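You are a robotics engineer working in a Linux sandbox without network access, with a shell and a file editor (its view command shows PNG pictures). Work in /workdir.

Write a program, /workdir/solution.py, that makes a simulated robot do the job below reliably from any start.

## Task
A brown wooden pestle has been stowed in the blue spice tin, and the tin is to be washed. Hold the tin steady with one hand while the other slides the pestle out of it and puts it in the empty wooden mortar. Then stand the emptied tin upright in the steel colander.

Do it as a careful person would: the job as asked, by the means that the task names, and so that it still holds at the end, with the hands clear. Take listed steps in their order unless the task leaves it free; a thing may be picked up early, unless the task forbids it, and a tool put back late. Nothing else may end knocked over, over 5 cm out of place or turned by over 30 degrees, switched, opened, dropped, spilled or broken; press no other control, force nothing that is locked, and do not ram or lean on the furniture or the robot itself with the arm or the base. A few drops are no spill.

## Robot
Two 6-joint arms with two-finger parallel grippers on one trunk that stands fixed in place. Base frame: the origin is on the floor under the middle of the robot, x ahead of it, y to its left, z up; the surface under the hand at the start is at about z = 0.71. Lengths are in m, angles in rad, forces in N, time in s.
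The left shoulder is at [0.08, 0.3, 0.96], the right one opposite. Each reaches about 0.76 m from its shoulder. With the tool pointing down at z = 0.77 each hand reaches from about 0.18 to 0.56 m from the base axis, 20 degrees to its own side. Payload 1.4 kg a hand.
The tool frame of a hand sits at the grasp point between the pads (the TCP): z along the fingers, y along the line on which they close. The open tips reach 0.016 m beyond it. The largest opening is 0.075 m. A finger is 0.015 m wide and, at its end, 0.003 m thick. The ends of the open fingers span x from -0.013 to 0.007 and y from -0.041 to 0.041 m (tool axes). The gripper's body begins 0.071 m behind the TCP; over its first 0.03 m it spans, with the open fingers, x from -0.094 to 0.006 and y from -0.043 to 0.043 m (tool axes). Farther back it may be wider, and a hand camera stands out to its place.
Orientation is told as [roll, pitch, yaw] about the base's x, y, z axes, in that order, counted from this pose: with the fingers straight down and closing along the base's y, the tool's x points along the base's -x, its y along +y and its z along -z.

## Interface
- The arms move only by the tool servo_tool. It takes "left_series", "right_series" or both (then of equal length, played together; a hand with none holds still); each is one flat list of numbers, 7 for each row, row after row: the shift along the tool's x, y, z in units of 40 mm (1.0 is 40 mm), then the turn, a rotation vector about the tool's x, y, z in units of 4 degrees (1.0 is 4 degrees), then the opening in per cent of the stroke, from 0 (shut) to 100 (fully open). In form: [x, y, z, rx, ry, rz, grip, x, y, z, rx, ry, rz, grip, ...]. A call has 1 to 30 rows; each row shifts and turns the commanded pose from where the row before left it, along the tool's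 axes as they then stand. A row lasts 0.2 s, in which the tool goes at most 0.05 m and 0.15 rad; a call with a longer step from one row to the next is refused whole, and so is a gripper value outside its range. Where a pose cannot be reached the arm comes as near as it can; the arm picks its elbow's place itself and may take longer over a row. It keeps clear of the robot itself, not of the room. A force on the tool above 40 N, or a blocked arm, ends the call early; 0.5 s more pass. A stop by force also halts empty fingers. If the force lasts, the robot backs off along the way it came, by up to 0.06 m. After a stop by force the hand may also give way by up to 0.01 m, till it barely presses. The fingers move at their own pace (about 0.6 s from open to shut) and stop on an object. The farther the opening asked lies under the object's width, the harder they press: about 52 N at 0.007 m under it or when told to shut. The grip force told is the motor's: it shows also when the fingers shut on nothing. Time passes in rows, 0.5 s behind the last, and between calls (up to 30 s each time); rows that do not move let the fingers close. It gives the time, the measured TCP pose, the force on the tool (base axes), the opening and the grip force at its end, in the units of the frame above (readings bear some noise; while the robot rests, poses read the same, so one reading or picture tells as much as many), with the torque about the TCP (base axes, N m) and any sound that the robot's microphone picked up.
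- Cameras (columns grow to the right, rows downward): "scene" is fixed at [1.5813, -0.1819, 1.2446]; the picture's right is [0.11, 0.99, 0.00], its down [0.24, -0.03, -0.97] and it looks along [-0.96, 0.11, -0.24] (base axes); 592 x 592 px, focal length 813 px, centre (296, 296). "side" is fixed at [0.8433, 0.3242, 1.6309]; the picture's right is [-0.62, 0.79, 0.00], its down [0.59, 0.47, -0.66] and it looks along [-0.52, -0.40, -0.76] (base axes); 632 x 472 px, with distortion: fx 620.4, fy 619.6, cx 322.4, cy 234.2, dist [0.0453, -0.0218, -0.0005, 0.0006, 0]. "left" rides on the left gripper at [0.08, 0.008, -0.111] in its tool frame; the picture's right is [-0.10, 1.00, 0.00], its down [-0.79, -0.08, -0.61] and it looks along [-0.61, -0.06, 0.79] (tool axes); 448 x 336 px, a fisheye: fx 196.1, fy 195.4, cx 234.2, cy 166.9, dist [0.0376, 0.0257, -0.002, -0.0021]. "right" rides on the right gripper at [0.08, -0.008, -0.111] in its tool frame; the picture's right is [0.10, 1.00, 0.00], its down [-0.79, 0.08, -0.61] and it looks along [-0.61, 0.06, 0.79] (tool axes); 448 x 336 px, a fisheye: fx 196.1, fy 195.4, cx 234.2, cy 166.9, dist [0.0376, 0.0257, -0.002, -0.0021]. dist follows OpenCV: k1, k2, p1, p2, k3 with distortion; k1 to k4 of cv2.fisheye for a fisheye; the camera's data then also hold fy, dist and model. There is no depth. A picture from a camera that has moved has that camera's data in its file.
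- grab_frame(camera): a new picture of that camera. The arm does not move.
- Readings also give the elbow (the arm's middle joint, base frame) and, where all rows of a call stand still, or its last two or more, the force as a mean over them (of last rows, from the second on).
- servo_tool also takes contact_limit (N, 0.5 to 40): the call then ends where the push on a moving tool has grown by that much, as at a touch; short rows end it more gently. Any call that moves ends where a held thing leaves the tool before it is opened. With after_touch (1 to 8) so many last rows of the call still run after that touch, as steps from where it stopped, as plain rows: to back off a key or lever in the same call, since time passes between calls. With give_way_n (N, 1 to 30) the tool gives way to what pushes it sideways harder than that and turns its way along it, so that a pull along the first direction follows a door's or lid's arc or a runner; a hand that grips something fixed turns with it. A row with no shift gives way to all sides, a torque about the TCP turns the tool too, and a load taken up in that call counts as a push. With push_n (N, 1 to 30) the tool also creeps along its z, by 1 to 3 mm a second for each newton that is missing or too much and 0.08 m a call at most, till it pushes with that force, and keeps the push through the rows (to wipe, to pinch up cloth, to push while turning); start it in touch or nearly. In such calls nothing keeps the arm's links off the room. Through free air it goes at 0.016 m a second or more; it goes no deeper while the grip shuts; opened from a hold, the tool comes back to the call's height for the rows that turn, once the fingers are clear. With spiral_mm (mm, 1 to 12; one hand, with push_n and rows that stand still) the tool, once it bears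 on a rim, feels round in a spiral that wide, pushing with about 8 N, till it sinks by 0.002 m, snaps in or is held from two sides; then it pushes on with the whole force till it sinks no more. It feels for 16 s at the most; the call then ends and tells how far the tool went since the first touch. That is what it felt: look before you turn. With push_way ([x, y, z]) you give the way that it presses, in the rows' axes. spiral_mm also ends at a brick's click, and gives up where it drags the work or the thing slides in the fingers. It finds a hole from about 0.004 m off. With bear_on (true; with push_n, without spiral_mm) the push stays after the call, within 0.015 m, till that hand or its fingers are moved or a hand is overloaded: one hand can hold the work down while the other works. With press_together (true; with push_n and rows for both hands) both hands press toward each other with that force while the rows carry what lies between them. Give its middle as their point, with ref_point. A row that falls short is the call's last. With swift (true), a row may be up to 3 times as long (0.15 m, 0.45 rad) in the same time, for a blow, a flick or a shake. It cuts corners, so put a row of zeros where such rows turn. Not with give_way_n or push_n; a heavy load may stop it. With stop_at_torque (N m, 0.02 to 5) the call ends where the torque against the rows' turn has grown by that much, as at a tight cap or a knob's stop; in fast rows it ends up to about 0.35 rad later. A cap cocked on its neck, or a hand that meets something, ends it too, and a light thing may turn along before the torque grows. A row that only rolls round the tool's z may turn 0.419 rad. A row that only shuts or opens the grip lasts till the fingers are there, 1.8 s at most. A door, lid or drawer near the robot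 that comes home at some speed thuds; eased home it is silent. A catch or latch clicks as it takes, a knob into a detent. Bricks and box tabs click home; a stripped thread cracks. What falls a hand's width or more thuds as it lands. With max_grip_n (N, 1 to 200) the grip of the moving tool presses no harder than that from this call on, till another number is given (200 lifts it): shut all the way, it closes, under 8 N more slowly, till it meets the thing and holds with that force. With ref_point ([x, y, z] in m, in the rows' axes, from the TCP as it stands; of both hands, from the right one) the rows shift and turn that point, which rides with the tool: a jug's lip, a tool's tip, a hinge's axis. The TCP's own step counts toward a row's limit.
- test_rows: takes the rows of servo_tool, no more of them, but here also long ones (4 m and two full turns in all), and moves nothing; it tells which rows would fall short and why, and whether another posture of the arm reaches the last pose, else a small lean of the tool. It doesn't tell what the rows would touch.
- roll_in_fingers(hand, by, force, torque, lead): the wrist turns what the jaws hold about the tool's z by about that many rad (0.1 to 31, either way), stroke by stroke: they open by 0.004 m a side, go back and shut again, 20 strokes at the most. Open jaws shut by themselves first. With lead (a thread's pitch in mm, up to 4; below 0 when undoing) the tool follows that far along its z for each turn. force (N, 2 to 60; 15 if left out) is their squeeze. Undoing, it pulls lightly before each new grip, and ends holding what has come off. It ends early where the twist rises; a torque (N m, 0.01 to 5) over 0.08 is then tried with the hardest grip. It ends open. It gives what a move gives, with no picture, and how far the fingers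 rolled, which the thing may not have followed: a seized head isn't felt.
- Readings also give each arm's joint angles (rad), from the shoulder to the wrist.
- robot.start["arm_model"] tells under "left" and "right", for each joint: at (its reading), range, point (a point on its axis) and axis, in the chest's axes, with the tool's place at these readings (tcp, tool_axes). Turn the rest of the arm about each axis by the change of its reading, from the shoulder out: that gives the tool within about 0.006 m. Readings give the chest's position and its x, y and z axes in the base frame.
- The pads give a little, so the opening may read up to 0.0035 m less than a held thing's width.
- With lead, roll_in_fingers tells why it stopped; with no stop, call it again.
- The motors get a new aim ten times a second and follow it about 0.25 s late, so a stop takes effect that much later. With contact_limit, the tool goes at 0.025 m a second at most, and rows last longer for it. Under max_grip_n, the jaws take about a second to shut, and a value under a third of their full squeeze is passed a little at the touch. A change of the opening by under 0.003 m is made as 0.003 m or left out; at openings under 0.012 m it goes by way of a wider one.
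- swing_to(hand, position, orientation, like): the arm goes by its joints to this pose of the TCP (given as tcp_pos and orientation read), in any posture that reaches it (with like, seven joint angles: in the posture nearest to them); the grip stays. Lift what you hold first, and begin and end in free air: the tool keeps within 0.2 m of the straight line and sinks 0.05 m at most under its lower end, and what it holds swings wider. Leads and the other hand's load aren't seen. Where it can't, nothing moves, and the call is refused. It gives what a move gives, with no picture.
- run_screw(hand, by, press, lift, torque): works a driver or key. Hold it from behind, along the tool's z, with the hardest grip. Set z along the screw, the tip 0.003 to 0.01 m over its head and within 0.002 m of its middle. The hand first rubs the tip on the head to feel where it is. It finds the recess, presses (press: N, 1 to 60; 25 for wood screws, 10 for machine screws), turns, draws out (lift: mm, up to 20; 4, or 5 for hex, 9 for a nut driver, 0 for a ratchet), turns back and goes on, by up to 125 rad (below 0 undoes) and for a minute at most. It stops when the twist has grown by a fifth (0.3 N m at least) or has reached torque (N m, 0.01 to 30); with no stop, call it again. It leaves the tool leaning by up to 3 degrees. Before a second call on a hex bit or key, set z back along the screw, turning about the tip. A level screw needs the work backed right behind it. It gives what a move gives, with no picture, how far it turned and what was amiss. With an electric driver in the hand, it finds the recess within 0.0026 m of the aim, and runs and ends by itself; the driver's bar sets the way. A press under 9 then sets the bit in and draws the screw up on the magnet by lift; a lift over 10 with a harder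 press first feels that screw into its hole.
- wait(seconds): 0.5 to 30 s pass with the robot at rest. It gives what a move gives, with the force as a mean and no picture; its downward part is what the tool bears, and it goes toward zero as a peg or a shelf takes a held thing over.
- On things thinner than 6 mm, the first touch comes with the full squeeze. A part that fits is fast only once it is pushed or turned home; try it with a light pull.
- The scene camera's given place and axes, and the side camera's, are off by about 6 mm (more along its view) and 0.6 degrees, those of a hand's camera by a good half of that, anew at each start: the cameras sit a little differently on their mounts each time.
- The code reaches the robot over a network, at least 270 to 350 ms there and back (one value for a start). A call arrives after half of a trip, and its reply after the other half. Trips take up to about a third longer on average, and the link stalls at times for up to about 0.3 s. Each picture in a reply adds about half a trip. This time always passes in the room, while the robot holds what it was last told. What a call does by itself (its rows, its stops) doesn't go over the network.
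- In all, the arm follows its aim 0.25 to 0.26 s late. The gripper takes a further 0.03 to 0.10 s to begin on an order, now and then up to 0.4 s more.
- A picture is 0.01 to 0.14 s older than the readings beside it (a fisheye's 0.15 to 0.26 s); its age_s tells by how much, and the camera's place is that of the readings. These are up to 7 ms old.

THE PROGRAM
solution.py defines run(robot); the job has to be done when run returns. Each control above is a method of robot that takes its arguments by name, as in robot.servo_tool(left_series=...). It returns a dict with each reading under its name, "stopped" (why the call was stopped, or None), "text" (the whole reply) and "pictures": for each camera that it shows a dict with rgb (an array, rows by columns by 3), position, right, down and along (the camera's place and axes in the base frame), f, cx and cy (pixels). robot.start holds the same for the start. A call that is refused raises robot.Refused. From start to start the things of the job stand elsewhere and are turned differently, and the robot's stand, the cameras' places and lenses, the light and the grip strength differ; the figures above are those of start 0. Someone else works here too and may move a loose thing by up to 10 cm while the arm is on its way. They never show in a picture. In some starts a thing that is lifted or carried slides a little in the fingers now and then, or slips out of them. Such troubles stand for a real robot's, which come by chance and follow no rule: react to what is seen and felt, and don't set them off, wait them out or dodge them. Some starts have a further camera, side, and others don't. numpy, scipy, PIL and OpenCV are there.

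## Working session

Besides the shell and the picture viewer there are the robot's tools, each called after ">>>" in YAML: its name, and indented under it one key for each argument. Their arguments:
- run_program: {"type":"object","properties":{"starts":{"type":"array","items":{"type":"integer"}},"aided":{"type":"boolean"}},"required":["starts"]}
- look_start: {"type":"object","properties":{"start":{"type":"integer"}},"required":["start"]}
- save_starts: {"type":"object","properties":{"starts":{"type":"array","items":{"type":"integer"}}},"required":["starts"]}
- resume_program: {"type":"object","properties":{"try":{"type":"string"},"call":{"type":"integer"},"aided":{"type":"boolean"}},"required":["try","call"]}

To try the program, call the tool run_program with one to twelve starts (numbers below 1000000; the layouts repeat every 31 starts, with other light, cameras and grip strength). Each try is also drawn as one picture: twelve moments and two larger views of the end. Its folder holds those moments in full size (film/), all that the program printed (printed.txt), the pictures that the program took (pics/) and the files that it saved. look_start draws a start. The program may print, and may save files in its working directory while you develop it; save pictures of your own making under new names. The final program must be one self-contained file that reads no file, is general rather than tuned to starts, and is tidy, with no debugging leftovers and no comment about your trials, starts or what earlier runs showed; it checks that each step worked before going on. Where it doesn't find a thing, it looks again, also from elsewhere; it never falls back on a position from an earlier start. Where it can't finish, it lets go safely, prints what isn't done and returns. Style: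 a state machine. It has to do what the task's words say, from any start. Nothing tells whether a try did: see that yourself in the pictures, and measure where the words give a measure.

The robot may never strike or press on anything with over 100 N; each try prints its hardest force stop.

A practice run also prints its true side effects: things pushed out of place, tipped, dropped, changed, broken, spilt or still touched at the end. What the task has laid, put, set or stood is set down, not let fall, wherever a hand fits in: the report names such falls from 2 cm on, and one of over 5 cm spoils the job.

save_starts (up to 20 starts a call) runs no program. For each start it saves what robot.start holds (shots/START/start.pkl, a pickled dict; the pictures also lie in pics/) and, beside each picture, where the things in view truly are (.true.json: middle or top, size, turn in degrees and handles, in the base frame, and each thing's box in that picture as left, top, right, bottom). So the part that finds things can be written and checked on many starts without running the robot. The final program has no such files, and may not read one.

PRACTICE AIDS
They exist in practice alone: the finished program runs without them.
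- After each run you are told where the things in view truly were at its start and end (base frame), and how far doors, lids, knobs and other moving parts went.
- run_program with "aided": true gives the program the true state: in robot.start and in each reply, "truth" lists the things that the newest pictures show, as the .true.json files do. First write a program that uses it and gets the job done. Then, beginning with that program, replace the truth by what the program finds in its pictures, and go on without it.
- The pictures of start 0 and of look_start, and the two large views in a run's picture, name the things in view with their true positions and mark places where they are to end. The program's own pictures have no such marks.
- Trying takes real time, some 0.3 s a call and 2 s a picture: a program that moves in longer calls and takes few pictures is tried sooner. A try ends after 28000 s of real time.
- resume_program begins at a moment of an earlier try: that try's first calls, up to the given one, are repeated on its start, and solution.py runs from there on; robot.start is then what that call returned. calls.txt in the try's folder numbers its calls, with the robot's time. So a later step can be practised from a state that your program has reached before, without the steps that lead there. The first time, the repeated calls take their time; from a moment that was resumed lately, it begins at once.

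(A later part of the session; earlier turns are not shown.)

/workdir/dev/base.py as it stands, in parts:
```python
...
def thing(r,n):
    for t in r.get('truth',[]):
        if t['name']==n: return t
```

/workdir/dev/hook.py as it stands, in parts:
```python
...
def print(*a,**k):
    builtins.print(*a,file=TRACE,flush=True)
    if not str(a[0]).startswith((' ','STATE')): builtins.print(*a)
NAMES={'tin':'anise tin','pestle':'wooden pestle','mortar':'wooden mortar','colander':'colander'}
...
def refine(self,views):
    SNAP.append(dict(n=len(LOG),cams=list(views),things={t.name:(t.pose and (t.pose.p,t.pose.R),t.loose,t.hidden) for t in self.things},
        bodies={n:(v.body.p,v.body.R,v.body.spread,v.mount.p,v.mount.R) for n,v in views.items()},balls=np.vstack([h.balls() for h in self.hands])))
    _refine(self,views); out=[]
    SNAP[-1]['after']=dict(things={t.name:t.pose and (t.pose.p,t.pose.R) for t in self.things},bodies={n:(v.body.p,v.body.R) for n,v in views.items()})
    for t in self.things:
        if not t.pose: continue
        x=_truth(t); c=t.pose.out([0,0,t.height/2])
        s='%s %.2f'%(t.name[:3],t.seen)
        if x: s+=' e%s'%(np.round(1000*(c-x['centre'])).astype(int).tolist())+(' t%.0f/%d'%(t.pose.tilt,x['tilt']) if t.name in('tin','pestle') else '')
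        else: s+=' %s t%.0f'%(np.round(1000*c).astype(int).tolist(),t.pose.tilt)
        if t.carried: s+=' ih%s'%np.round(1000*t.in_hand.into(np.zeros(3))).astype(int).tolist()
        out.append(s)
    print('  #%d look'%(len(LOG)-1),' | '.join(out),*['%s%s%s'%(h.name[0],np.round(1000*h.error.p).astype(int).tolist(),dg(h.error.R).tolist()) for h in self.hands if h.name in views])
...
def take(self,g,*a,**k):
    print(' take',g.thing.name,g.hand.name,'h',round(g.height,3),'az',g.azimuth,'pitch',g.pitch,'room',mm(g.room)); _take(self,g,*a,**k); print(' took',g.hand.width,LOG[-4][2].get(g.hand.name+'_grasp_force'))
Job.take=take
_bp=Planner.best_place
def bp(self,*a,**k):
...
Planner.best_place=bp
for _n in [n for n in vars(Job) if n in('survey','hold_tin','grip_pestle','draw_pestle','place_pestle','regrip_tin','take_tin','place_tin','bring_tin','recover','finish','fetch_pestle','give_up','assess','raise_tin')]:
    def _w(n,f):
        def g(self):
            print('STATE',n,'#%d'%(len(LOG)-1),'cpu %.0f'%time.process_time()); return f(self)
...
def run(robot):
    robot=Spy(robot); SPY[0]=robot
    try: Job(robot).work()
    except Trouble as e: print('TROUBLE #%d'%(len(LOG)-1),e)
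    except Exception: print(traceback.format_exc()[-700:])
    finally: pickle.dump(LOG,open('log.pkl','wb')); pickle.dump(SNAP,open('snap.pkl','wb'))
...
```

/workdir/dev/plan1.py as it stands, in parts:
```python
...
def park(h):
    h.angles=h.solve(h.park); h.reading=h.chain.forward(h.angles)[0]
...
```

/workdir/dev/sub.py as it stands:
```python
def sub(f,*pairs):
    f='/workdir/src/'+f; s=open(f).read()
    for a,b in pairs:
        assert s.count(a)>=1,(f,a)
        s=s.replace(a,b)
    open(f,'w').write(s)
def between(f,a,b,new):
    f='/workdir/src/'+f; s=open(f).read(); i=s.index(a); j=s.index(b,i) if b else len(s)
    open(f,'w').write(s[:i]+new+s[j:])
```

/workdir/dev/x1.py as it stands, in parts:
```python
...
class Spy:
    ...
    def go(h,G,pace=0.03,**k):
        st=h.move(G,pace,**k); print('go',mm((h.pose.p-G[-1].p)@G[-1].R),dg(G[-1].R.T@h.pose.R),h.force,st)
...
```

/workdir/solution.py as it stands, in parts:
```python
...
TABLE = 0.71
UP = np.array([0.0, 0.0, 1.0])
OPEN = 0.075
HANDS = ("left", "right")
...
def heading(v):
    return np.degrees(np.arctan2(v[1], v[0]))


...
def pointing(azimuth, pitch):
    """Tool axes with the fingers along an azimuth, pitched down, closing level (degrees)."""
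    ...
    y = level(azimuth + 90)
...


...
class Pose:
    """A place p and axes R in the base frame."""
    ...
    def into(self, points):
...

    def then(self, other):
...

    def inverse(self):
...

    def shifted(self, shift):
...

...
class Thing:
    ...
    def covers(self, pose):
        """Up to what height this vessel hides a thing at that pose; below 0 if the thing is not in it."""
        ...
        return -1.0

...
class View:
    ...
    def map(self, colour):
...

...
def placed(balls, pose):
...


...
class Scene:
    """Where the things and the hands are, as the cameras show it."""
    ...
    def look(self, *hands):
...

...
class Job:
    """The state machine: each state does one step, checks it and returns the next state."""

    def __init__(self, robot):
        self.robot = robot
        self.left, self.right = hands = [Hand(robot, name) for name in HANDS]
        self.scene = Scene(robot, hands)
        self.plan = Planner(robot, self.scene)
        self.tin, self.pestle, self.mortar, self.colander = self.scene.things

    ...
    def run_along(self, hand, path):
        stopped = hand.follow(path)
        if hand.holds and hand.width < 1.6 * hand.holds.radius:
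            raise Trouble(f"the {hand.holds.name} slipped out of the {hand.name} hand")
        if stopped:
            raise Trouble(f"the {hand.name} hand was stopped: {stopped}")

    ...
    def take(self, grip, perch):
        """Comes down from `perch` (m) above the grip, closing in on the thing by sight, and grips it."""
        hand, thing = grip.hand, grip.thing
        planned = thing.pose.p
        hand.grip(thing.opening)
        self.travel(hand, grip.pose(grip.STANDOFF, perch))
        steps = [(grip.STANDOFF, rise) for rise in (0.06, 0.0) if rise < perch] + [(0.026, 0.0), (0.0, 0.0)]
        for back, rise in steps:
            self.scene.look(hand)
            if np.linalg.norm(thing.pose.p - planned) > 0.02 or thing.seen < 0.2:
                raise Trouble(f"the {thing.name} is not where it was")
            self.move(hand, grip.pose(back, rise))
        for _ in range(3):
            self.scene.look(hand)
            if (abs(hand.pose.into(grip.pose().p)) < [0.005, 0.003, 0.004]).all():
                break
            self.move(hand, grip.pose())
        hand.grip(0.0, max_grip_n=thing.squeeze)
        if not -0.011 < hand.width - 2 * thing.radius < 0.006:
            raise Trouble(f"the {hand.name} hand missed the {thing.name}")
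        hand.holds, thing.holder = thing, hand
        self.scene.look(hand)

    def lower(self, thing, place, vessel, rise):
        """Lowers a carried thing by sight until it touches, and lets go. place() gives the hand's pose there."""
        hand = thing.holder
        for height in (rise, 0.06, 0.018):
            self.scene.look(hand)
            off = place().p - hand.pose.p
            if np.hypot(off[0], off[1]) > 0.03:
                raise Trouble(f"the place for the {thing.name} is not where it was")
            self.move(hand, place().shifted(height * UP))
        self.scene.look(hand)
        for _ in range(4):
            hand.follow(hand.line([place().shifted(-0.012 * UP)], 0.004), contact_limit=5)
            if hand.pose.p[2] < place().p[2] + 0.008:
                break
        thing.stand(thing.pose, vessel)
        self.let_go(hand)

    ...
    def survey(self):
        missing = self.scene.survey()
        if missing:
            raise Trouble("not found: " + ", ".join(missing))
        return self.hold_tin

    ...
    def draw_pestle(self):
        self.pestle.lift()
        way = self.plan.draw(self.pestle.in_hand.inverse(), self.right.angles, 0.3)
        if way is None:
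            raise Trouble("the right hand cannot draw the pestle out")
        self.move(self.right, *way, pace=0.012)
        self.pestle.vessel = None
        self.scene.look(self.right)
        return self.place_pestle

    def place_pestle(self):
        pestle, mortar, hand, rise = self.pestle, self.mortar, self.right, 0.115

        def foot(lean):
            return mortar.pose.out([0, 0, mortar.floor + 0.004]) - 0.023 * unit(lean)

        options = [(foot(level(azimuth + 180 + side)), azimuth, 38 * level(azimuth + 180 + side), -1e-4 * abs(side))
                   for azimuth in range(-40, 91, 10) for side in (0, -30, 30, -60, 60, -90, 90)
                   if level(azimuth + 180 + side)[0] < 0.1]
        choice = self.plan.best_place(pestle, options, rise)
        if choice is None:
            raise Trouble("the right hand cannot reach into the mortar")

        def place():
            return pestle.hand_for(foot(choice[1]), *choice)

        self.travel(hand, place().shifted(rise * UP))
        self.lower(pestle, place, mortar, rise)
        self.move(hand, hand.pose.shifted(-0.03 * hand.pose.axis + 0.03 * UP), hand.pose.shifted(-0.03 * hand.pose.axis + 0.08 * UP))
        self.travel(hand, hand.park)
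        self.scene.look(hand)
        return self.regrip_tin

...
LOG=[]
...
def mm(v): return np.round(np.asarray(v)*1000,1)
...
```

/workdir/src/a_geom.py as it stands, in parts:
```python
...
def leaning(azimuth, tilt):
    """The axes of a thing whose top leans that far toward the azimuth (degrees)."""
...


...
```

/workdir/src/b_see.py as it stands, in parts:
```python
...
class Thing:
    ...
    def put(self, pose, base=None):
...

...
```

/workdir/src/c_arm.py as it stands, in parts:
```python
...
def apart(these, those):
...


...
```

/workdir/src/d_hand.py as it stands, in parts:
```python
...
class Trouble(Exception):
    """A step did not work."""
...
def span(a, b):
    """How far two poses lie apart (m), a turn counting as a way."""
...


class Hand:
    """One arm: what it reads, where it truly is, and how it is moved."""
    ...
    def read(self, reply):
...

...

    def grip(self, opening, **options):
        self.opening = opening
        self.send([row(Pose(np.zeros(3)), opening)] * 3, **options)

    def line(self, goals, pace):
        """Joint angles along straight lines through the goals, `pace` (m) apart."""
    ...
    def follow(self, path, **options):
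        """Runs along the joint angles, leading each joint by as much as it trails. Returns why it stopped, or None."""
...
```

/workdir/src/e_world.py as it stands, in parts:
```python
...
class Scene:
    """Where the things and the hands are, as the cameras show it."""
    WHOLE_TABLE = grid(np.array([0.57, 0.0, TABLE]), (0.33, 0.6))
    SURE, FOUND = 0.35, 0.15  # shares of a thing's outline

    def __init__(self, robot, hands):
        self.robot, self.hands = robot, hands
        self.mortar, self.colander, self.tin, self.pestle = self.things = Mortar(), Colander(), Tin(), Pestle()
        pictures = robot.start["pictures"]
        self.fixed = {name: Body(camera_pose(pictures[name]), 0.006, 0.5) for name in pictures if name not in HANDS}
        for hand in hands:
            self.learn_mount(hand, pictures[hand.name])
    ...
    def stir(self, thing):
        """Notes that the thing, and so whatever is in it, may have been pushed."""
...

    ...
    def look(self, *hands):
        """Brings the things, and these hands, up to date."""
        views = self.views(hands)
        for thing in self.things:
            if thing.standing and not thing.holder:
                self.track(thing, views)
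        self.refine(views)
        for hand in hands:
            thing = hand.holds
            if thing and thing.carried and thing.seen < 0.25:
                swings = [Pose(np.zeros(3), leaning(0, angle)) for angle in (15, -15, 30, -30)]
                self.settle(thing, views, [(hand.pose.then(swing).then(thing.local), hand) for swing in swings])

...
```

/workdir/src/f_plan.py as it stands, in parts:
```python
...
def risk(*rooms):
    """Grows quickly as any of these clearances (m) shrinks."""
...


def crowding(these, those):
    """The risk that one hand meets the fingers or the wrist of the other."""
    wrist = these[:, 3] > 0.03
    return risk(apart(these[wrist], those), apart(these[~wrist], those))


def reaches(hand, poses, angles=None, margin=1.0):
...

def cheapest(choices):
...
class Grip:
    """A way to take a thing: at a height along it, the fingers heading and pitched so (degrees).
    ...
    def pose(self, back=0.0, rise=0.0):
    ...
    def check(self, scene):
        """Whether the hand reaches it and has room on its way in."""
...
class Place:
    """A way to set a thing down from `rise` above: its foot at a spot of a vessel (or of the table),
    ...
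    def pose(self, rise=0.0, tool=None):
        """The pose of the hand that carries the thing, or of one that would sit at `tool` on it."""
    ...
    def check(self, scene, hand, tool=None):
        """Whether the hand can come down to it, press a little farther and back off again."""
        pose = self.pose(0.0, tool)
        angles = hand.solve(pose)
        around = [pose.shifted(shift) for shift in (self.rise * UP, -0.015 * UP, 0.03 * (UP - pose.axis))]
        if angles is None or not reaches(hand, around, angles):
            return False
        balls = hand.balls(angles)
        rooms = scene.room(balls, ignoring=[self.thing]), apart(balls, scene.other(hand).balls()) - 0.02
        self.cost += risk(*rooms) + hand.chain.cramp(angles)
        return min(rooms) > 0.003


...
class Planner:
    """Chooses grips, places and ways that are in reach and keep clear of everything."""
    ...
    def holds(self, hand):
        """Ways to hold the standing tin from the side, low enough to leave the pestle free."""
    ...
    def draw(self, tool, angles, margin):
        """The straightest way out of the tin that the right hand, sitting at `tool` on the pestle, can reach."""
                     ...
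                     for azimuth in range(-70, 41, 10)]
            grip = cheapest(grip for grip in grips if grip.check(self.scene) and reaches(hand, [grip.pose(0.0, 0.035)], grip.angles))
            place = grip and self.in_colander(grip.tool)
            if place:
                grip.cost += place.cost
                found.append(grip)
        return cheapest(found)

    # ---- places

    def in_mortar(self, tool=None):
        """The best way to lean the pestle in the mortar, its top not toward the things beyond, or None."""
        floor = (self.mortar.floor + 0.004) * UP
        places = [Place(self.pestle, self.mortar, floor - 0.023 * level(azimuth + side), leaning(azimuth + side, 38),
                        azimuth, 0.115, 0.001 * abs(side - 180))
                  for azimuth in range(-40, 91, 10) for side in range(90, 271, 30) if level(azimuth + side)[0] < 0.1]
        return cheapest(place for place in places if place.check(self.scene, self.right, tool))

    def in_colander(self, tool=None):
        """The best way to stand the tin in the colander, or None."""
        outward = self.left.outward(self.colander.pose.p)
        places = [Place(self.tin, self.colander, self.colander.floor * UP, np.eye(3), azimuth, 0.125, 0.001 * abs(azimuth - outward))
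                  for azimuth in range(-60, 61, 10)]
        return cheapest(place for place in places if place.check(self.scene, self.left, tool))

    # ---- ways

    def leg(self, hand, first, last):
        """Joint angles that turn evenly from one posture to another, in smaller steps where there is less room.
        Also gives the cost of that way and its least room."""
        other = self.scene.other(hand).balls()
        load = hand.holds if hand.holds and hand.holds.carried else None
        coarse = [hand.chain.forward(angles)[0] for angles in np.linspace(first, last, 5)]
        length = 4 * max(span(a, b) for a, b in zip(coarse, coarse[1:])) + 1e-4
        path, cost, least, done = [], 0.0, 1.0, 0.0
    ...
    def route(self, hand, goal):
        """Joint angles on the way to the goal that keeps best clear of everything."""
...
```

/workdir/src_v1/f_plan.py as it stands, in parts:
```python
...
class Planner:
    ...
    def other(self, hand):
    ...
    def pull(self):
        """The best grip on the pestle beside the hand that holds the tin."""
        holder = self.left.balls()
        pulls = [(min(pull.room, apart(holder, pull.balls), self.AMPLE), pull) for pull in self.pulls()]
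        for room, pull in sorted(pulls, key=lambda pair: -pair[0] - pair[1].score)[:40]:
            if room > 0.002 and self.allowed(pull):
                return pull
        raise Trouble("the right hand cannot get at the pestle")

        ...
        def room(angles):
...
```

```bash
cd /workdir/dev; python - <<'E'
from sub import *
sub('f_plan.py',('return risk(apart(these[wrist], those), apart(these[~wrist], those))','return risk(apart(these[wrist], those)) + 2 * risk(2 * apart(these[~wrist], those))'))
sub('e_world.py',('SURE, FOUND = 0.35, 0.15','SURE, FOUND = 0.3, 0.15'),('thing.carried and thing.seen < 0.25','thing.carried and thing.seen < self.FOUND + 0.05'))
E
export OMP_NUM_THREADS=1; (python plan1.py $(seq 0 2 30) > /tmp/a.txt & python plan1.py $(seq 1 2 30) > /tmp/b.txt; wait); sort -n /tmp/a.txt /tmp/b.txt | sed 's/\[.*\]//; s/ t .*//'
```

```text
0  hold 5 0.09 1.12 pull 50 45 0.02 10 mortar (30, -120, '0.06') carry (0, 45, '0.15')
1  hold -10 0.09 1.43 pull 60 25 0.02 7 mortar (0, -90, '0.09') carry (-10, 40, '0.27')
2  hold 20 0.09 1.12 pull 70 45 0.02 9 mortar (40, -140, '0.04') carry (-30, 45, '0.09')
3  hold 0 0.09 1.32 pull 50 40 0.02 9 mortar (0, -120, '0.06') carry (-20, 35, '0.52')
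4  hold 5 0.09 1.06 pull 50 45 0.02 11 mortar (0, -120, '0.06') carry (-10, 45, '0.12')
5  hold 0 0.09 1.12 pull 40 45 0.02 11 mortar (30, -120, '0.04') carry (0, 45, '0.11')
6  hold -5 0.09 1.08 pull 50 45 0.02 10 mortar (10, -110, '0.07') carry (-40, 45, '0.10')
7  hold -70 0.09 1.01 pull 80 25 0.032 9 mortar (20, 110, '0.10') carry (-30, 45, '0.09')
8  hold 0 0.09 1.46 pull 50 45 0.02 10 mortar (20, -130, '0.05') carry (-20, 30, '1.15')
9  hold -15 0.09 1.37 pull 40 35 0.02 9 mortar (20, -130, '0.05') carry (-20, 35, '0.49')
10  hold 0 0.09 1.27 pull 50 45 0.02 10 mortar (40, -110, '0.06') carry (-20, 45, '0.16')
11  hold 25 0.09 1.25 pull 70 45 0.02 11 mortar (30, -150, '0.04') carry (-60, 45, '0.17')
12  hold -70 0.09 0.63 pull 80 25 0.032 10 mortar (20, -100, '0.07') carry (-30, 45, '0.08')
13  hold 5 0.09 1.07 pull 50 45 0.02 11 mortar (30, -120, '0.05') carry (-10, 45, '0.11')
14  hold 5 0.09 1.01 pull 50 45 0.02 12 mortar (20, -100, '0.07') carry (-20, 45, '0.15')
15  hold 15 0.09 1.00 pull 60 45 0.02 12 mortar (40, -110, '0.05') carry (-70, 45, '0.23')
16  hold -30 0.115 4.14 no pull
17  hold 5 0.09 1.06 pull 50 45 0.02 11 mortar (20, -100, '0.08') carry (-10, 45, '0.12')
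18  hold -70 0.09 0.64 pull 80 35 0.032 10 mortar (10, -110, '0.07') carry (-30, 45, '0.08')
19  hold 5 0.09 0.99 pull 50 45 0.02 12 mortar (50, -130, '0.06') carry (-20, 45, '0.16')
20  hold -50 0.09 0.99 pull 80 25 0.02 9 mortar (30, -90, '0.07') carry (-30, 45, '0.08')
21  hold -25 0.09 1.13 pull 20 45 0.02 11 mortar (10, -140, '0.06') carry None
22  hold -5 0.09 1.08 pull 40 45 0.02 11 mortar (20, -160, '0.01') carry (-30, 30, '0.74')
23  hold 5 0.09 1.08 pull 50 45 0.02 11 mortar (20, -130, '0.07') carry (-20, 45, '0.16')
24  hold 15 0.09 1.03 pull 60 45 0.02 11 mortar (10, -110, '0.06') carry (-30, 45, '0.09')
25  hold -55 0.1 0.65 pull 90 25 0.032 8 mortar (0, -90, '0.09') carry (-30, 45, '0.08')
26  hold 5 0.09 1.11 pull 50 45 0.02 11 mortar (20, -130, '0.06') carry (-20, 45, '0.10')
27  hold 5 0.09 1.09 pull 50 45 0.02 11 mortar (30, -120, '0.05') carry (-30, 45, '0.09')
28  hold 15 0.09 1.18 pull 70 45 0.02 9 mortar (30, -150, '0.01') carry (-20, 40, '0.27')
29  hold -25 0.09 1.09 pull 30 45 0.02 10 mortar (30, -120, '0.04') carry (-30, 45, '0.15')
30  hold 5 0.09 1.02 pull 50 45 0.02 12 mortar (30, -120, '0.04') carry (-30, 45, '0.09')
```

```bash
cd /workdir/dev; python - <<'E'
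from sub import *
sub('f_plan.py',('''    # ---- places
''','''    def pick(self):
        """The best grip from above on the upper end of the pestle where it lies or leans, or None."""
        pestle = self.pestle
        toward = heading(-pestle.pose.axis)
        grips = [Grip(self.right, pestle, height, toward + turned, pitch, 0.04, 0.002 * pitch)
                 for height in (0.185, 0.16) for turned in (0, 180) for pitch in range(35, 96, 10)]
        grips = [grip for grip in grips if grip.check(self.scene)]
        for grip in grips:
            place = self.in_mortar(grip.tool)
            grip.cost += place.cost if place else np.inf
        return cheapest(grip for grip in grips if grip.cost < 5.0)

    # ---- places
'''),
('''    # ---- ways
''','''    def spots(self):
        """Spots on the table between the mortar and the colander."""
        mortar, colander = self.mortar.pose.p, self.colander.pose.p
        front = max(0.46, min(mortar[0], colander[0]) - 0.04)
        return [np.array([x, colander[1] - aside, TABLE]) for x in (front, front + 0.05) for aside in (0.21, 0.25, 0.29)]

    def on_table(self, thing, spots):
        """The best way to stand the carried tin, or lay the carried pestle, on one of the spots, or None."""
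        hand, tilt, lying = thing.holder, 75 * (thing is self.pestle), thing.radius * UP * (thing is self.pestle)
        places = [Place(thing, None, spot + lying, leaning(azimuth + side, tilt), hand.side * azimuth, 0.04)
                  for spot in spots for azimuth in range(-70, 41, 10) for side in ((0, 90, 180, 270) if tilt else (0,))]
        return cheapest(place for place in places if place.check(self.scene, hand))

    def handy_place(self):
        """The place on the table for the carried tin from which the rest of the job goes most easily, or None."""
        tin, now, places = self.tin, (self.tin.pose, self.tin.base), []
        for spot in self.spots():
            place = self.on_table(tin, [spot])
            if place:
                tin.put(Pose(spot))
                grips = [self.carry()] + ([self.hold()] if self.pestle.base is tin else [])
                tin.put(*now)
                place.cost += sum(grip.cost if grip else np.inf for grip in grips)
                places.append(place)
        return cheapest(place for place in places if place.cost < np.inf)

    # ---- ways
'''),
('''        balls = hand.balls(angles)
        rooms = scene.room(balls, ignoring=[self.thing]),''','''        balls = hand.balls(angles)
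        if self.vessel is None:
            balls = np.vstack([balls, placed(self.thing.balls(), Pose(self.foot + 0.03 * UP, self.R))])
        rooms = scene.room(balls, ignoring=[self.thing]),'''))
E
cat > ../src/g_job.py <<'E'


# ---------------------------------------------------------------- the job

def need(choice, otherwise):
    if choice is None:
        raise Trouble(otherwise)
    return choice


class Job:
    """The state machine: each state does one step, checks it and returns the next state."""
    SETBACKS = 8

    def __init__(self, robot):
        self.robot = robot
        self.left, self.right = self.hands = [Hand(robot, name) for name in HANDS]
        self.scene = Scene(robot, self.hands)
        self.plan = Planner(self.scene)
        self.mortar, self.colander, self.tin, self.pestle = self.scene.things
        self.lookouts = [((0.06, 0.0, 0.02), 0, 60), ((0.02, 0.1, 0.0), -35, 50), ((0.08, -0.12, 0.03), 10, 70)]
        self.tin_moves = 0

    def work(self):
        state, setbacks = self.survey, 0
        while state:
            try:
                state = state()
            except (Trouble, self.robot.Refused) as trouble:
                print(f"{state.__name__}: {trouble}")
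                setbacks += 1
                state = self.recover if setbacks <= self.SETBACKS else self.give_up

    @property
    def pestle_done(self):
        return not self.pestle.holder and self.pestle.seen > Scene.FOUND and self.mortar.covers(self.pestle.pose) > 0

    @property
    def tin_done(self):
        tin = self.tin
        return not tin.holder and tin.seen > Scene.FOUND and self.colander.covers(tin.pose) > 0 and tin.pose.tilt < 8

    # ---- moves that the states share

    def run_along(self, hand, path):
        stopped = hand.follow(path)
        if hand.holds and not hand.grips(hand.holds):
            raise Trouble(f"the {hand.holds.name} slipped out of the {hand.name} hand")
        if stopped:
            raise Trouble(f"the {hand.name} hand was stopped: {stopped}")

    def travel(self, hand, goal):
        self.run_along(hand, self.plan.route(hand, goal))

    def move(self, hand, *goals, pace=0.01):
        self.run_along(hand, hand.line(goals, pace))

    def take(self, grip):
        """Closes in on a thing by sight and grips it."""
        hand, thing = grip.hand, grip.thing
        planned = grip.pose().p
        hand.failed.append(grip)
        hand.grip(thing.opening)
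        self.travel(hand, grip.pose(grip.STANDOFF, grip.perch))
        steps = [(grip.STANDOFF, rise) for rise in (0.06, 0.0) if rise < grip.perch] + [(0.026, 0.0), (0.0, 0.0)]
        for back, rise in steps:
            self.scene.look(hand)
            if np.linalg.norm(grip.pose().p - planned) > 0.02 or thing.seen < Scene.FOUND:
                raise Trouble(f"the {thing.name} is not where it was")
            self.move(hand, grip.pose(back, rise))
        for _ in range(3):
            self.scene.look(hand)
            if (abs(hand.pose.into(grip.pose().p)) < [0.005, 0.003, 0.004]).all():
                break
            self.move(hand, grip.pose())
        hand.grip(0.0, max_grip_n=thing.squeeze)
        self.scene.stir(thing)
        if not hand.grips(thing):
            raise Trouble(f"the {hand.name} hand missed the {thing.name}")
        hand.failed.pop()
        hand.holds, thing.holder = thing, hand
        self.scene.look(hand)

    def lift(self, thing):
        hand = thing.holder
        if not thing.carried:
            thing.put(thing.pose, hand)
            self.move(hand, hand.pose.shifted(0.035 * UP))
            self.scene.look(hand)

    def set_down(self, place):
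        """Carries a thing over its place, lowers it by sight until it touches, and lets go."""
        thing, hand = place.thing, place.thing.holder
        self.travel(hand, place.pose(place.rise))
        for rise in [place.rise] + [rise for rise in (0.06, 0.018) if rise < place.rise]:
            self.scene.look(hand)
            off = place.pose().p - hand.pose.p
            if np.hypot(off[0], off[1]) > 0.035:
                raise Trouble(f"the place for the {thing.name} is not where it was")
            self.move(hand, place.pose(rise))
        self.scene.look(hand)
        for _ in range(4):
            hand.follow(hand.line([place.pose(-0.012)], 0.004), contact_limit=5)
            if hand.pose.p[2] < place.pose().p[2] + 0.008:
                break
        self.let_go(hand)
        thing.put(thing.pose if place.vessel else Pose(thing.pose.p * [1, 1, 0] + place.foot * UP, place.R), place.vessel)

    def let_go(self, hand):
        if hand.opening < OPEN:
            hand.grip(OPEN)
        thing, hand.holds = hand.holds, None
        if thing:
            thing.put(thing.pose, None if thing.base is hand else thing.base)
            thing.holder = None

    def back_off(self, hand):
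        """Opens a hand and takes it back from whatever is between its fingers."""
        self.let_go(hand)
        if self.scene.room(hand.balls()) < 0.03:
            shifts = (-0.055 * hand.pose.axis, 0.03 * (UP - hand.pose.axis), 0.06 * UP)
            ways = [way for way in map(hand.pose.shifted, shifts) if reaches(hand, [way], hand.angles, 0.2)]
            self.move(hand, need(next(iter(ways), None), f"the {hand.name} hand cannot back off"))

    def withdraw(self, hand):
        if span(hand.pose, hand.park) > 0.04:
            self.back_off(hand)
            self.travel(hand, hand.park)

    # ---- states

    def survey(self):
        """Finds everything and picks the step that is due."""
        missing = self.scene.survey()
        tin, pestle = self.tin, self.pestle
        if missing:
            print("not found:", ", ".join(missing))
            return self.look_elsewhere if self.lookouts else self.give_up
        if pestle.holder:
            return self.draw_pestle if tin.covers(pestle.pose) > 0 else self.place_pestle
        if pestle.base is tin:
            return self.bring_tin if tin.carried else self.grip_pestle if tin.holder is self.left else self.hold_tin
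        if not self.pestle_done:
            return self.fetch_pestle
        if not self.tin_done:
            return self.place_tin if tin.carried else self.take_tin
        return self.finish

    def look_elsewhere(self):
        """Takes the free hands, and so their cameras, to other places high over the table."""
        shift, azimuth, pitch = self.lookouts.pop(0)
        for hand in self.hands:
            if not hand.holds:
                self.move(hand, hand.pose.shifted(max(0.0, 1.0 - hand.pose.p[2]) * UP), pace=0.025)
                self.travel(hand, Pose(hand.park.p + np.multiply(shift, (1, hand.side, 1)), pointing(hand.side * azimuth, pitch)))
        return self.survey

    def hold_tin(self):
        self.withdraw(self.right)
        hold = self.plan.hold()
        if hold is None or hold.cost > 2.0:
            return self.bring_tin
        self.take(hold)
        return self.grip_pestle

    def grip_pestle(self):
        pull = self.plan.pull()
        if pull is None:
            self.withdraw(self.left)
            raise Trouble("the right hand cannot get at the pestle")
        self.take(pull)
        return self.draw_pestle

    def draw_pestle(self):
        """Slides the pestle up and out while the left hand holds the tin."""
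        pestle, hand = self.pestle, self.right
        pestle.put(pestle.pose, hand)
        for _ in range(3):
            way = need(self.plan.draw(pestle.local.inverse(), hand.angles, 0.3), "the right hand cannot draw the pestle out")
            self.move(hand, *[pose for pose in way[:-1] if pose.p[2] > hand.pose.p[2]], way[-1], pace=0.012)
            self.scene.look(hand)
            if self.tin.pose.into(pestle.pose.p)[2] > self.tin.height + 0.022:
                return self.place_pestle
        raise Trouble("the pestle did not come clear of the tin")

    def fetch_pestle(self):
        """Picks the pestle up from where it has fallen."""
        pestle = self.pestle
        self.withdraw(self.left)
        pick = self.plan.pick()
        if pick is None and pestle.pose.tilt > 70:
            pestle.pose = pestle.pose.then(Pose(pestle.height * UP, leaning(0, 180)))
            pick = self.plan.pick()
        self.take(need(pick, "the right hand cannot get at the pestle"))
        self.lift(pestle)
        return self.place_pestle

    def place_pestle(self):
        self.set_down(need(self.plan.in_mortar(), "the right hand cannot reach into the mortar"))
        hand = self.right
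        self.move(hand, hand.pose.shifted(0.03 * (UP - hand.pose.axis)))
        self.withdraw(hand)
        return self.survey

    def take_tin(self):
        """Grips the tin anew, from above, so that the hand will fit into the colander with it."""
        carry = self.plan.carry()
        if carry is None:
            return self.bring_tin
        self.back_off(self.left)
        self.take(carry)
        self.lift(self.tin)
        return self.place_tin

    def place_tin(self):
        place = self.plan.in_colander() if self.tin.holder is self.left else None
        if place is None:
            return self.bring_tin
        self.set_down(place)
        self.withdraw(self.left)
        return self.survey

    def bring_tin(self):
        """Stands the tin where the hands can get at it better."""
        self.tin_moves += 1
        if self.tin_moves > 3:
            return self.give_up
        if not self.tin.holder:
            hold = need(cheapest(self.plan.holds(self.left) + self.plan.holds(self.right)), "no hand can get at the tin")
            self.withdraw(self.scene.other(hold.hand))
            self.take(hold)
        hand = self.tin.holder
        self.lift(self.tin)
        self.set_down(need(self.plan.handy_place(), "there is no better place for the tin"))
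        self.withdraw(hand)
        return self.survey

    def recover(self):
        """Takes back the hands that hold nothing, so as to look afresh."""
        for hand in self.hands:
            if not (hand.holds and hand.grips(hand.holds)):
                self.let_go(hand)
                self.withdraw(hand)
        return self.survey

    def give_up(self):
        """Sets down what is carried, lets go and tells what is not done."""
        for hand in self.hands[::-1]:
            try:
                thing = hand.holds
                if thing and thing.carried and hand.grips(thing):
                    self.set_down(need(self.plan.on_table(thing, self.plan.spots()), "there is no free place"))
                self.withdraw(hand)
            except (Trouble, self.robot.Refused) as trouble:
                print(f"the {hand.name} hand stays where it is: {trouble}")
        if not self.pestle_done:
            print("Not done: the pestle is not in the mortar.")
        if not self.tin_done:
            print("Not done: the tin does not stand in the colander.")
        return None

    def finish(self):
        for hand in self.hands:
            self.withdraw(hand)
        print("Done: the pestle is in the mortar and the tin stands in the colander.")
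        return None
E
cat > ../src/z_run.py <<'E'


def run(robot):
    Job(robot).work()
E
python - <<'E'
from sub import *
sub('d_hand.py',('    def grip(self','''    def grips(self, thing):
        """Whether the fingers stand as far apart as the thing is wide."""
        return -0.011 < self.width - 2 * thing.radius < 0.006 and self.opening == 0.0

    def grip(self'''))
s=open('hook.py').read()
s=s.replace("t.loose,t.hidden) for t in self.things}","t.stirred,t.hidden) for t in self.things}")
s=s.replace("1000*t.in_hand.into","1000*t.local.into").replace("'room',mm(g.room))","'cost %.2f'%g.cost)")
i=s.index('_bp=Planner'); j=s.index('for _n in')
s=s[:i]+'''_sd=Job.set_down
def sd(self,p):
    print(' place',p.thing.name,np.round(p.foot,3),'az',p.azimuth,'lean',round(heading(p.R[:,2])),'cost %.2f'%p.cost); _sd(self,p)
Job.set_down=sd
'''+s[j:]
s=s.replace("'assess',","'look_elsewhere',").replace("    except Trouble as e: print('TROUBLE #%d'%(len(LOG)-1),e)\n","")
s=s.replace("builtins.print(*a)","builtins.print('#%d'%(len(LOG)-1),*a)")
open('hook.py','w').write(s)
E
bash b.sh; cd ..; python -c "import ast;ast.parse(open('solution.py').read())"; python -m pyflakes solution.py 2>/dev/null | head
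```

```text
(no output)
```

>>> run_program:
  starts: [4,7,9,2,11,17,5,13,16,21,8,22]
  aided: true

```text
start 4: the program ran to its end; ended at 207 s after 157 calls; force stops 0; side effects: none; picture: runs/012_start4/film.png
truly, at the start (base frame, m): anise tin middle [0.56, 0.0, 0.79], turned -90.0 degrees; wooden pestle middle [0.56, 0.0, 0.826], turned -90.0 degrees; wooden mortar middle [0.601, -0.299, 0.761], turned -128.0 degrees; colander middle [0.477, 0.236, 0.772], turned 104.0 degrees; tin lid middle [0.44, -0.4, 0.72], turned -90.0 degrees; bottle cap middle [0.793, -0.342, 0.902], turned -90.0 degrees; jar lid middle [0.784, -0.242, 0.785], turned -20.0 degrees; fish sauce bottle middle [0.793, -0.342, 0.81], turned -90.0 degrees; sugar jar middle [0.783, -0.242, 0.746], turned -20.0 degrees; jar lid middle [0.788, -0.153, 0.785], turned -80.0 degrees; wind guard middle [0.5, -0.715, 0.809], turned -90.0 degrees; salt jar middle [0.788, -0.152, 0.746], turned -80.0 degrees; clay pot middle [0.495, -0.735, 0.844], turned -115.0 degrees
truly, at the end (base frame, m): anise tin middle [0.48, 0.234, 0.812], turned -89.0 degrees; wooden pestle middle [0.576, -0.327, 0.82], turned -52.0 degrees; wooden mortar middle [0.601, -0.299, 0.761], turned -128.0 degrees; colander middle [0.477, 0.236, 0.772], turned 104.0 degrees; tin lid middle [0.44, -0.4, 0.72], turned -90.0 degrees
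#75 place_pestle: the right hand cannot reach [ 0.51 -0.24  0.89]
#157 Done: the pestle is in the mortar and the tin stands in the colander.

start 7: the program ran to its end; ended at 206 s after 144 calls; force stops 0; side effects: none; picture: runs/012_start7/film.png
truly, at the start (base frame, m): anise tin middle [0.636, 0.0, 0.79], turned -90.0 degrees; wooden pestle middle [0.636, 0.0, 0.826], turned -90.0 degrees; wooden mortar middle [0.492, -0.195, 0.761], turned 126.0 degrees; colander middle [0.499, 0.331, 0.772], turned 136.0 degrees; tin lid middle [0.516, -0.4, 0.72], turned -90.0 degrees; wind guard middle [0.5, -0.715, 0.809], turned -90.0 degrees; clay pot middle [0.495, -0.735, 0.844], turned -115.0 degrees
truly, at the end (base frame, m): anise tin middle [0.487, 0.368, 0.812], turned -70.0 degrees; wooden pestle middle [0.486, -0.16, 0.818], turned -140.0 degrees; wooden mortar middle [0.492, -0.195, 0.761], turned 125.0 degrees; colander middle [0.486, 0.369, 0.772], turned 127.0 degrees; tin lid middle [0.516, -0.4, 0.72], turned -90.0 degrees
#87 take_tin: the left hand has no free way to [0.6  0.02 0.89]
#88 recover: the left hand has no free way to [0.3  0.32 1.05]
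#144 Done: the pestle is in the mortar and the tin stands in the colander.

start 9: the program ran to its end; ended at 176 s after 149 calls; force stops 0; side effects: none; picture: runs/012_start9/film.png
truly, at the start (base frame, m): anise tin middle [0.676, 0.0, 0.79], turned -90.0 degrees; wooden pestle middle [0.676, 0.0, 0.826], turned -90.0 degrees; wooden mortar middle [0.723, -0.307, 0.761], turned 179.0 degrees; colander middle [0.594, 0.256, 0.772], turned -81.0 degrees; tin lid middle [0.556, -0.4, 0.72], turned -90.0 degrees; wind guard middle [0.5, -0.715, 0.809], turned -90.0 degrees; clay pot middle [0.495, -0.735, 0.844], turned -115.0 degrees
truly, at the end (base frame, m): anise tin middle [0.595, 0.256, 0.812], turned -79.0 degrees; wooden pestle middle [0.712, -0.34, 0.818], turned -133.0 degrees; wooden mortar middle [0.723, -0.307, 0.761], turned 179.0 degrees; colander middle [0.594, 0.256, 0.772], turned -81.0 degrees; tin lid middle [0.556, -0.4, 0.72], turned -90.0 degrees
truly, parts that move: cartridge cover turns from 0 (shut) to 100 (open) degrees: -0 at the start, -0 to -0 on the way, -0 at the end
#149 Done: the pestle is in the mortar and the tin stands in the colander.

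start 2: the program ran to its end; ended at 171 s after 135 calls; force stops 0; side effects: none; picture: runs/012_start2/film.png
truly, at the start (base frame, m): anise tin middle [0.59, -0.062, 0.79], turned -90.0 degrees; wooden pestle middle [0.59, -0.062, 0.826], turned -90.0 degrees; wooden mortar middle [0.63, -0.314, 0.761], turned -4.0 degrees; colander middle [0.486, 0.251, 0.772], turned -161.0 degrees
truly, at the end (base frame, m): anise tin middle [0.489, 0.251, 0.812], turned -71.0 degrees; wooden pestle middle [0.6, -0.331, 0.818], turned -110.0 degrees; wooden mortar middle [0.63, -0.314, 0.761], turned -4.0 degrees; colander middle [0.486, 0.251, 0.772], turned -161.0 degrees; tin lid middle [0.47, -0.462, 0.72], turned -90.0 degrees
#135 Done: the pestle is in the mortar and the tin stands in the colander.

start 11: the program ran to its end; ended at 187 s after 137 calls; force stops 0; side effects: none; picture: runs/012_start11/film.png
truly, at the start (base frame, m): anise tin middle [0.54, -0.024, 0.79], turned -90.0 degrees; wooden pestle middle [0.54, -0.024, 0.826], turned -90.0 degrees; wooden mortar middle [0.586, -0.261, 0.761], turned 71.0 degrees; colander middle [0.45, 0.175, 0.772], turned -5.0 degrees
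truly, at the end (base frame, m): anise tin middle [0.455, 0.173, 0.812], turned -42.0 degrees; wooden pestle middle [0.564, -0.289, 0.818], turned -140.0 degrees; wooden mortar middle [0.586, -0.261, 0.761], turned 71.0 degrees; colander middle [0.45, 0.175, 0.772], turned -5.0 degrees; tin lid middle [0.42, -0.424, 0.72], turned -90.0 degrees; clay pot middle [0.445, -0.685, 0.844], turned -115.0 degrees; wind guard middle [0.45, -0.665, 0.809], turned -90.0 degrees
truly, parts that move: cartridge lock slides from 0 (shut) to 42 (open) mm: -0 at the start, -0 to -0 on the way, -0 at the end
#137 Done: the pestle is in the mortar and the tin stands in the colander.

start 17: the program ran to its end; ended at 179 s after 141 calls; force stops 0; side effects: none; picture: runs/012_start17/film.png
truly, at the start (base frame, m): anise tin middle [0.501, 0.0, 0.79], turned -90.0 degrees; wooden pestle middle [0.501, 0.0, 0.826], turned -90.0 degrees; wooden mortar middle [0.456, -0.205, 0.761], turned -154.0 degrees; colander middle [0.4, 0.26, 0.772], turned 87.0 degrees; tin lid middle [0.381, -0.4, 0.72], turned -90.0 degrees; bottle cap middle [0.735, -0.342, 0.902], turned -90.0 degrees; jar lid middle [0.726, -0.242, 0.785], turned -20.0 degrees; fish sauce bottle middle [0.735, -0.342, 0.81], turned -90.0 degrees; sugar jar middle [0.725, -0.242, 0.746], turned -20.0 degrees; jar lid middle [0.73, -0.153, 0.785], turned -80.0 degrees; salt jar middle [0.73, -0.152, 0.746], turned -80.0 degrees; wind guard middle [0.45, -0.715, 0.809], turned -90.0 degrees; clay pot middle [0.445, -0.735, 0.844], turned -115.0 degrees
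truly, at the end (base frame, m): anise tin middle [0.401, 0.262, 0.812], turned -88.0 degrees; wooden pestle middle [0.445, -0.237, 0.817], turned -88.0 degrees; wooden mortar middle [0.456, -0.205, 0.761], turned -154.0 degrees; colander middle [0.4, 0.26, 0.772], turned 87.0 degrees; tin lid middle [0.381, -0.4, 0.72], turned -90.0 degrees
#141 Done: the pestle is in the mortar and the tin stands in the colander.

start 5: the program ran to its end; ended at 173 s after 130 calls; force stops 0; side effects: caddy tipped; caddy was dropped, not set down; picture: runs/012_start5/film.png
truly, at the start (base frame, m): anise tin middle [0.63, 0.0, 0.79], turned -90.0 degrees; wooden pestle middle [0.63, 0.0, 0.826], turned -90.0 degrees; wooden mortar middle [0.613, -0.217, 0.761], turned 99.0 degrees; colander middle [0.488, 0.232, 0.772], turned 2.0 degrees; tin lid middle [0.51, -0.4, 0.72], turned -90.0 degrees; wind guard middle [0.5, -0.715, 0.809], turned -90.0 degrees; clay pot middle [0.495, -0.735, 0.844], turned -115.0 degrees
truly, at the end (base frame, m): anise tin middle [0.554, -0.078, 0.745], turned -27.0 degrees; wooden pestle middle [0.579, -0.209, 0.818], turned -121.0 degrees; wooden mortar middle [0.613, -0.217, 0.761], turned 99.0 degrees; colander middle [0.488, 0.232, 0.772], turned 2.0 degrees; tin lid middle [0.51, -0.4, 0.72], turned -90.0 degrees
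#111 place_tin: the tin slipped out of the left hand
#118 bring_tin: no hand can get at the tin
#122 bring_tin: no hand can get at the tin
#126 bring_tin: no hand can get at the tin
#130 Not done: the tin does not stand in the colander.

start 13: the program ran to its end; ended at 188 s after 145 calls; force stops 0; side effects: none; picture: runs/012_start13/film.png
truly, at the start (base frame, m): anise tin middle [0.591, 0.0, 0.79], turned -90.0 degrees; wooden pestle middle [0.591, 0.0, 0.826], turned -90.0 degrees; wooden mortar middle [0.561, -0.197, 0.761], turned 0.0 degrees; colander middle [0.472, 0.251, 0.772], turned -170.0 degrees; tin lid middle [0.471, -0.4, 0.72], turned -90.0 degrees; wind guard middle [0.45, -0.715, 0.809], turned -90.0 degrees; bottle cap middle [0.825, -0.342, 0.902], turned -90.0 degrees; jar lid middle [0.816, -0.242, 0.785], turned -20.0 degrees; clay pot middle [0.445, -0.735, 0.844], turned -115.0 degrees; fish sauce bottle middle [0.825, -0.342, 0.81], turned -90.0 degrees; sugar jar middle [0.815, -0.242, 0.746], turned -20.0 degrees
truly, at the end (base frame, m): anise tin middle [0.475, 0.249, 0.812], turned -95.0 degrees; wooden pestle middle [0.543, -0.227, 0.818], turned -95.0 degrees; wooden mortar middle [0.561, -0.197, 0.761], turned 0.0 degrees; colander middle [0.472, 0.251, 0.772], turned -170.0 degrees; tin lid middle [0.471, -0.4, 0.72], turned -90.0 degrees
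#145 Done: the pestle is in the mortar and the tin stands in the colander.

start 16: the program ran to its end; ended at 280 s after 185 calls; force stops 0; side effects: none; picture: runs/012_start16/film.png
truly, at the start (base frame, m): anise tin middle [0.64, -0.153, 0.79], turned -90.0 degrees; wooden pestle middle [0.64, -0.153, 0.826], turned -90.0 degrees; wooden mortar middle [0.586, -0.385, 0.761], turned 118.0 degrees; colander middle [0.583, 0.078, 0.772], turned 85.0 degrees
truly, at the end (base frame, m): anise tin middle [0.544, 0.114, 0.812], turned -40.0 degrees; wooden pestle middle [0.553, -0.396, 0.817], turned -83.0 degrees; wooden mortar middle [0.586, -0.385, 0.761], turned 118.0 degrees; colander middle [0.543, 0.115, 0.772], turned 86.0 degrees
#185 Done: the pestle is in the mortar and the tin stands in the colander.

start 21: the program ran to its end; ended at 203 s after 166 calls; force stops 0; side effects: none; picture: runs/012_start21/film.png
truly, at the start (base frame, m): anise tin middle [0.64, -0.159, 0.79], turned -90.0 degrees; wooden pestle middle [0.64, -0.159, 0.826], turned -90.0 degrees; wooden mortar middle [0.503, -0.36, 0.761], turned 91.0 degrees; colander middle [0.551, 0.134, 0.772], turned 67.0 degrees; tin lid middle [0.52, -0.559, 0.72], turned -90.0 degrees
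truly, at the end (base frame, m): anise tin middle [0.542, 0.137, 0.812], turned -42.0 degrees; wooden pestle middle [0.475, -0.38, 0.817], turned -76.0 degrees; wooden mortar middle [0.503, -0.36, 0.761], turned 91.0 degrees; colander middle [0.551, 0.134, 0.772], turned 67.0 degrees
#166 Done: the pestle is in the mortar and the tin stands in the colander.

start 8: the program ran to its end; ended at 216 s after 173 calls; force stops 0; side effects: none; picture: runs/012_start8/film.png
truly, at the start (base frame, m): anise tin middle [0.64, -0.108, 0.79], turned -90.0 degrees; wooden pestle middle [0.64, -0.108, 0.826], turned -90.0 degrees; wooden mortar middle [0.511, -0.277, 0.761], turned 58.0 degrees; colander middle [0.575, 0.113, 0.772], turned 96.0 degrees
truly, at the end (base frame, m): anise tin middle [0.57, 0.113, 0.812], turned -90.0 degrees; wooden pestle middle [0.494, -0.308, 0.818], turned -166.0 degrees; wooden mortar middle [0.511, -0.277, 0.761], turned 58.0 degrees; colander middle [0.575, 0.113, 0.772], turned 96.0 degrees; tin lid middle [0.52, -0.508, 0.72], turned -90.0 degrees
#59 grip_pestle: the right hand cannot reach [ 0.63 -0.11  0.92]
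#173 Done: the pestle is in the mortar and the tin stands in the colander.

start 22: the program ran to its end; ended at 182 s after 144 calls; force stops 0; side effects: none; picture: runs/012_start22/film.png
truly, at the start (base frame, m): anise tin middle [0.64, -0.085, 0.79], turned -90.0 degrees; wooden pestle middle [0.64, -0.085, 0.826], turned -90.0 degrees; wooden mortar middle [0.694, -0.398, 0.761], turned -69.0 degrees; colander middle [0.534, 0.235, 0.772], turned 128.0 degrees; tin lid middle [0.52, -0.485, 0.72], turned -90.0 degrees; wind guard middle [0.55, -0.715, 0.809], turned -90.0 degrees
truly, at the end (base frame, m): anise tin middle [0.535, 0.233, 0.812], turned -75.0 degrees; wooden pestle middle [0.66, -0.406, 0.818], turned -86.0 degrees; wooden mortar middle [0.694, -0.398, 0.761], turned -69.0 degrees; colander middle [0.534, 0.235, 0.772], turned 128.0 degrees; tin lid middle [0.52, -0.485, 0.72], turned -90.0 degrees
#144 Done: the pestle is in the mortar and the tin stands in the colander.
```

```bash
cd /workdir; cut -c1-290 runs/012_start5/trace.txt | sed -n '/STATE take_tin/,$p'; cat runs/012_start5/calls.txt | sed -n '104,113p' | cut -c1-400
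```

```text
STATE take_tin #83 cpu 22
  #85 l n6 at [ 0.573 -0.005  0.808] miss [-1.9 -1.3 -2. ] [ 0.3 -0.2  0.2] F [3.7, -2.3, -3.3] w 0.0748 
 take tin left h 0.125 az -10 pitch 45 cost 0.13
  #87 l n26 at [0.594 0.003 0.896] miss [-1.5  0.3 -2.7] [-0.2 -0.4 -0.3] F [-11.6, 7.2, -1.0] w 0.0748 
  #90 look mor 0.49 e[2, -3, 0] | col 0.42 e[3, -5, -2] | tin 0.76 e[1, -4, 0] t0/0 | pes 0.55 e[-1, -3, -6] t46/50 l[5, 0, -6][0.7, 2.2, 1.3]
  #91 l n4 at [0.591 0.003 0.875] miss [-1.3 -0.9 -1.4] [-0.   0.  -0.2] F [-0.1, -0.7, 2.0] w 0.0748 
  #94 look mor 0.47 e[2, -3, 1] | col 0.36 e[4, -5, -2] | tin 0.72 e[1, -4, 0] t0/0 | pes 0.57 e[-1, -4, -6] t46/50 l[4, -1, -6][1.1, 2.4, 1.8]
  #95 l n3 at [0.607 0.    0.855] miss [ 1.6 -0.7 -0. ] [0.1 0.2 0.1] F [-6.2, 2.4, 2.0] w 0.0748 
  #98 look mor 0.47 e[2, -3, 1] | col 0.41 e[4, -6, -2] | tin 0.73 e[1, -4, 0] t0/0 | pes 0.58 e[-1, -4, -6] t46/50 l[3, -1, -6][1.1, 3.0, 1.7]
  #99 l n3 at [ 0.63  -0.003  0.84 ] miss [-4.5  0.1  0.8] [ 0.3 -0.9 -0.2] F [3.3, -3.7, 1.8] w 0.0748 
  #102 look mor 0.47 e[2, -3, 1] | col 0.45 e[4, -6, -2] | tin 0.78 e[1, -4, 0] t0/0 | pes 0.53 e[-1, -3, -6] t46/50 l[3, -1, -7][1.2, 3.4, 1.4]
  #106 look mor 0.47 e[2, -3, 1] | col 0.45 e[4, -6, -2] | tin 0.79 e[1, -4, 0] t0/0 | pes 0.55 e[-1, -3, -7] t46/50 l[3, -1, -7][1.1, 3.4, 1.5]
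 took 0.0715 16.4
  #107 l n4 at [0.625 0.001 0.859] miss [14.7  3.   5.9] [-0.5  2.2  0.5] F [6.6, -4.2, -2.0] w 0.0715 
  #110 look mor 0.50 e[2, -3, 1] | col 0.38 e[4, -6, -2] | tin 0.75 e[1, -4, 0] t3/2 ih[0, 0, 130] | pes 0.56 e[-1, -3, -6] t46/50 l[3, -2, -8][1.4, 2.6, 1.7]
STATE place_tin #110 cpu 26
 place tin [0.    0.    0.022] az -10 lean 0 cost 0.10
  #111 l n31 at [0.598 0.043 1.019] miss [-115.8 -161.8   78.9] [ 2.9 -5.1  2.6] F [-2.7, 1.4, -0.4] w 0.0414 stopped in row 11 (left hand): the held thing left the tool; the commanded pose is now the measured one
place_tin: the tin slipped out of the left hand
STATE recover #111 cpu 27
  #113 l n6 at [0.557 0.054 1.054] miss [-1.3  0.2  0. ] [ 0.1 -0.2  0. ] F [9.4, -4.9, 3.5] w 0.075 
  #114 l n19 at [0.3   0.32  1.052] miss [-0.7  0.1 -2.5] [-0.2 -0.7  0.3] F [3.1, -1.2, 4.1] w 0.075 
STATE survey #114 cpu 28
  #118 look mor 0.56 e[1, -2, 0] | col 0.71 e[3, -5, -2] | tin 0.16 e[26, 33, 45] t0/91 | pes 0.55 e[-3, -3, -6] t46/50 l[6, -5, -13][-1.2, 2.7, 2.5] r[4, 1, -3][-3.3, -1.4, 4.7]
  #118 look mor 0.55 e[2, -2, 0] | col 0.71 e[3, -5, -2] | tin 0.09 e[4, -47, 47] t47/91 | pes 0.55 e[-2, -3, -7] t46/50 l[7, -5, -13][-1.3, 2.7, 2.5] r[5, 1, -3][-3.4, -1.4, 4.7]
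  #118 look mor 0.56 e[2, -2, 0] | col 0.71 e[3, -5, -2] | tin 0.15 e[24, 29, 45] t0/91 | pes 0.54 e[-2, -3, -7] t46/50 l[7, -5, -13][-1.2, 2.7, 2.6] r[5, 1, -3][-3.4, -1.4, 4.7]
  #118 look mor 0.55 e[2, -2, 0] | col 0.70 e[3, -6, -2] | tin 0.61 e[9, 9, -1] t90/91 | pes 0.56 e[-2, -3, -7] t46/50 l[7, -5, -11][-1.3, 3.1, 2.5] r[5, 1, -3][-3.4, -1.4, 4.7]
STATE take_tin #118 cpu 37
STATE bring_tin #118 cpu 37
bring_tin: no hand can get at the tin
STATE recover #118 cpu 38
STATE survey #118 cpu 38
  #122 look mor 0.57 e[2, -3, 1] | col 0.71 e[4, -6, -2] | tin 0.61 e[10, 8, -1] t90/91 | pes 0.56 e[1, -4, -7] t46/50 l[8, -5, -11][-1.4, 3.3, 2.7] r[6, -1, -3][-3.3, -1.3, 4.8]
STATE take_tin #122 cpu 39
STATE bring_tin #122 cpu 39
bring_tin: no hand can get at the tin
STATE recover #122 cpu 40
STATE survey #122 cpu 40
  #126 look mor 0.56 e[3, -3, 1] | col 0.72 e[5, -7, -2] | tin 0.62 e[10, 8, -1] t90/91 | pes 0.56 e[2, -4, -6] t47/50 l[8, -6, -11][-1.4, 3.3, 2.7] r[8, -2, -3][-3.2, -1.2, 4.9]
STATE take_tin #126 cpu 41
STATE bring_tin #126 cpu 42
bring_tin: no hand can get at the tin
STATE recover #126 cpu 42
STATE survey #126 cpu 42
  #130 look mor 0.56 e[3, -3, 1] | col 0.72 e[5, -7, -2] | tin 0.61 e[11, 7, -1] t90/91 | pes 0.58 e[4, -4, -6] t47/50 l[9, -6, -11][-1.4, 3.4, 2.7] r[9, -2, -3][-3.2, -1.1, 4.9]
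STATE take_tin #130 cpu 44
STATE bring_tin #130 cpu 44
STATE give_up #130 cpu 44
Not done: the tin does not stand in the colander.
104 131.9 s grab_frame
105 132.4 s grab_frame
106 132.8 s grab_frame
107 134.9 s servo_tool
108 135.2 s grab_frame
109 135.7 s grab_frame
110 136.2 s grab_frame
111 141.9 s servo_tool
112 143.5 s servo_tool
113 145.6 s servo_tool
```

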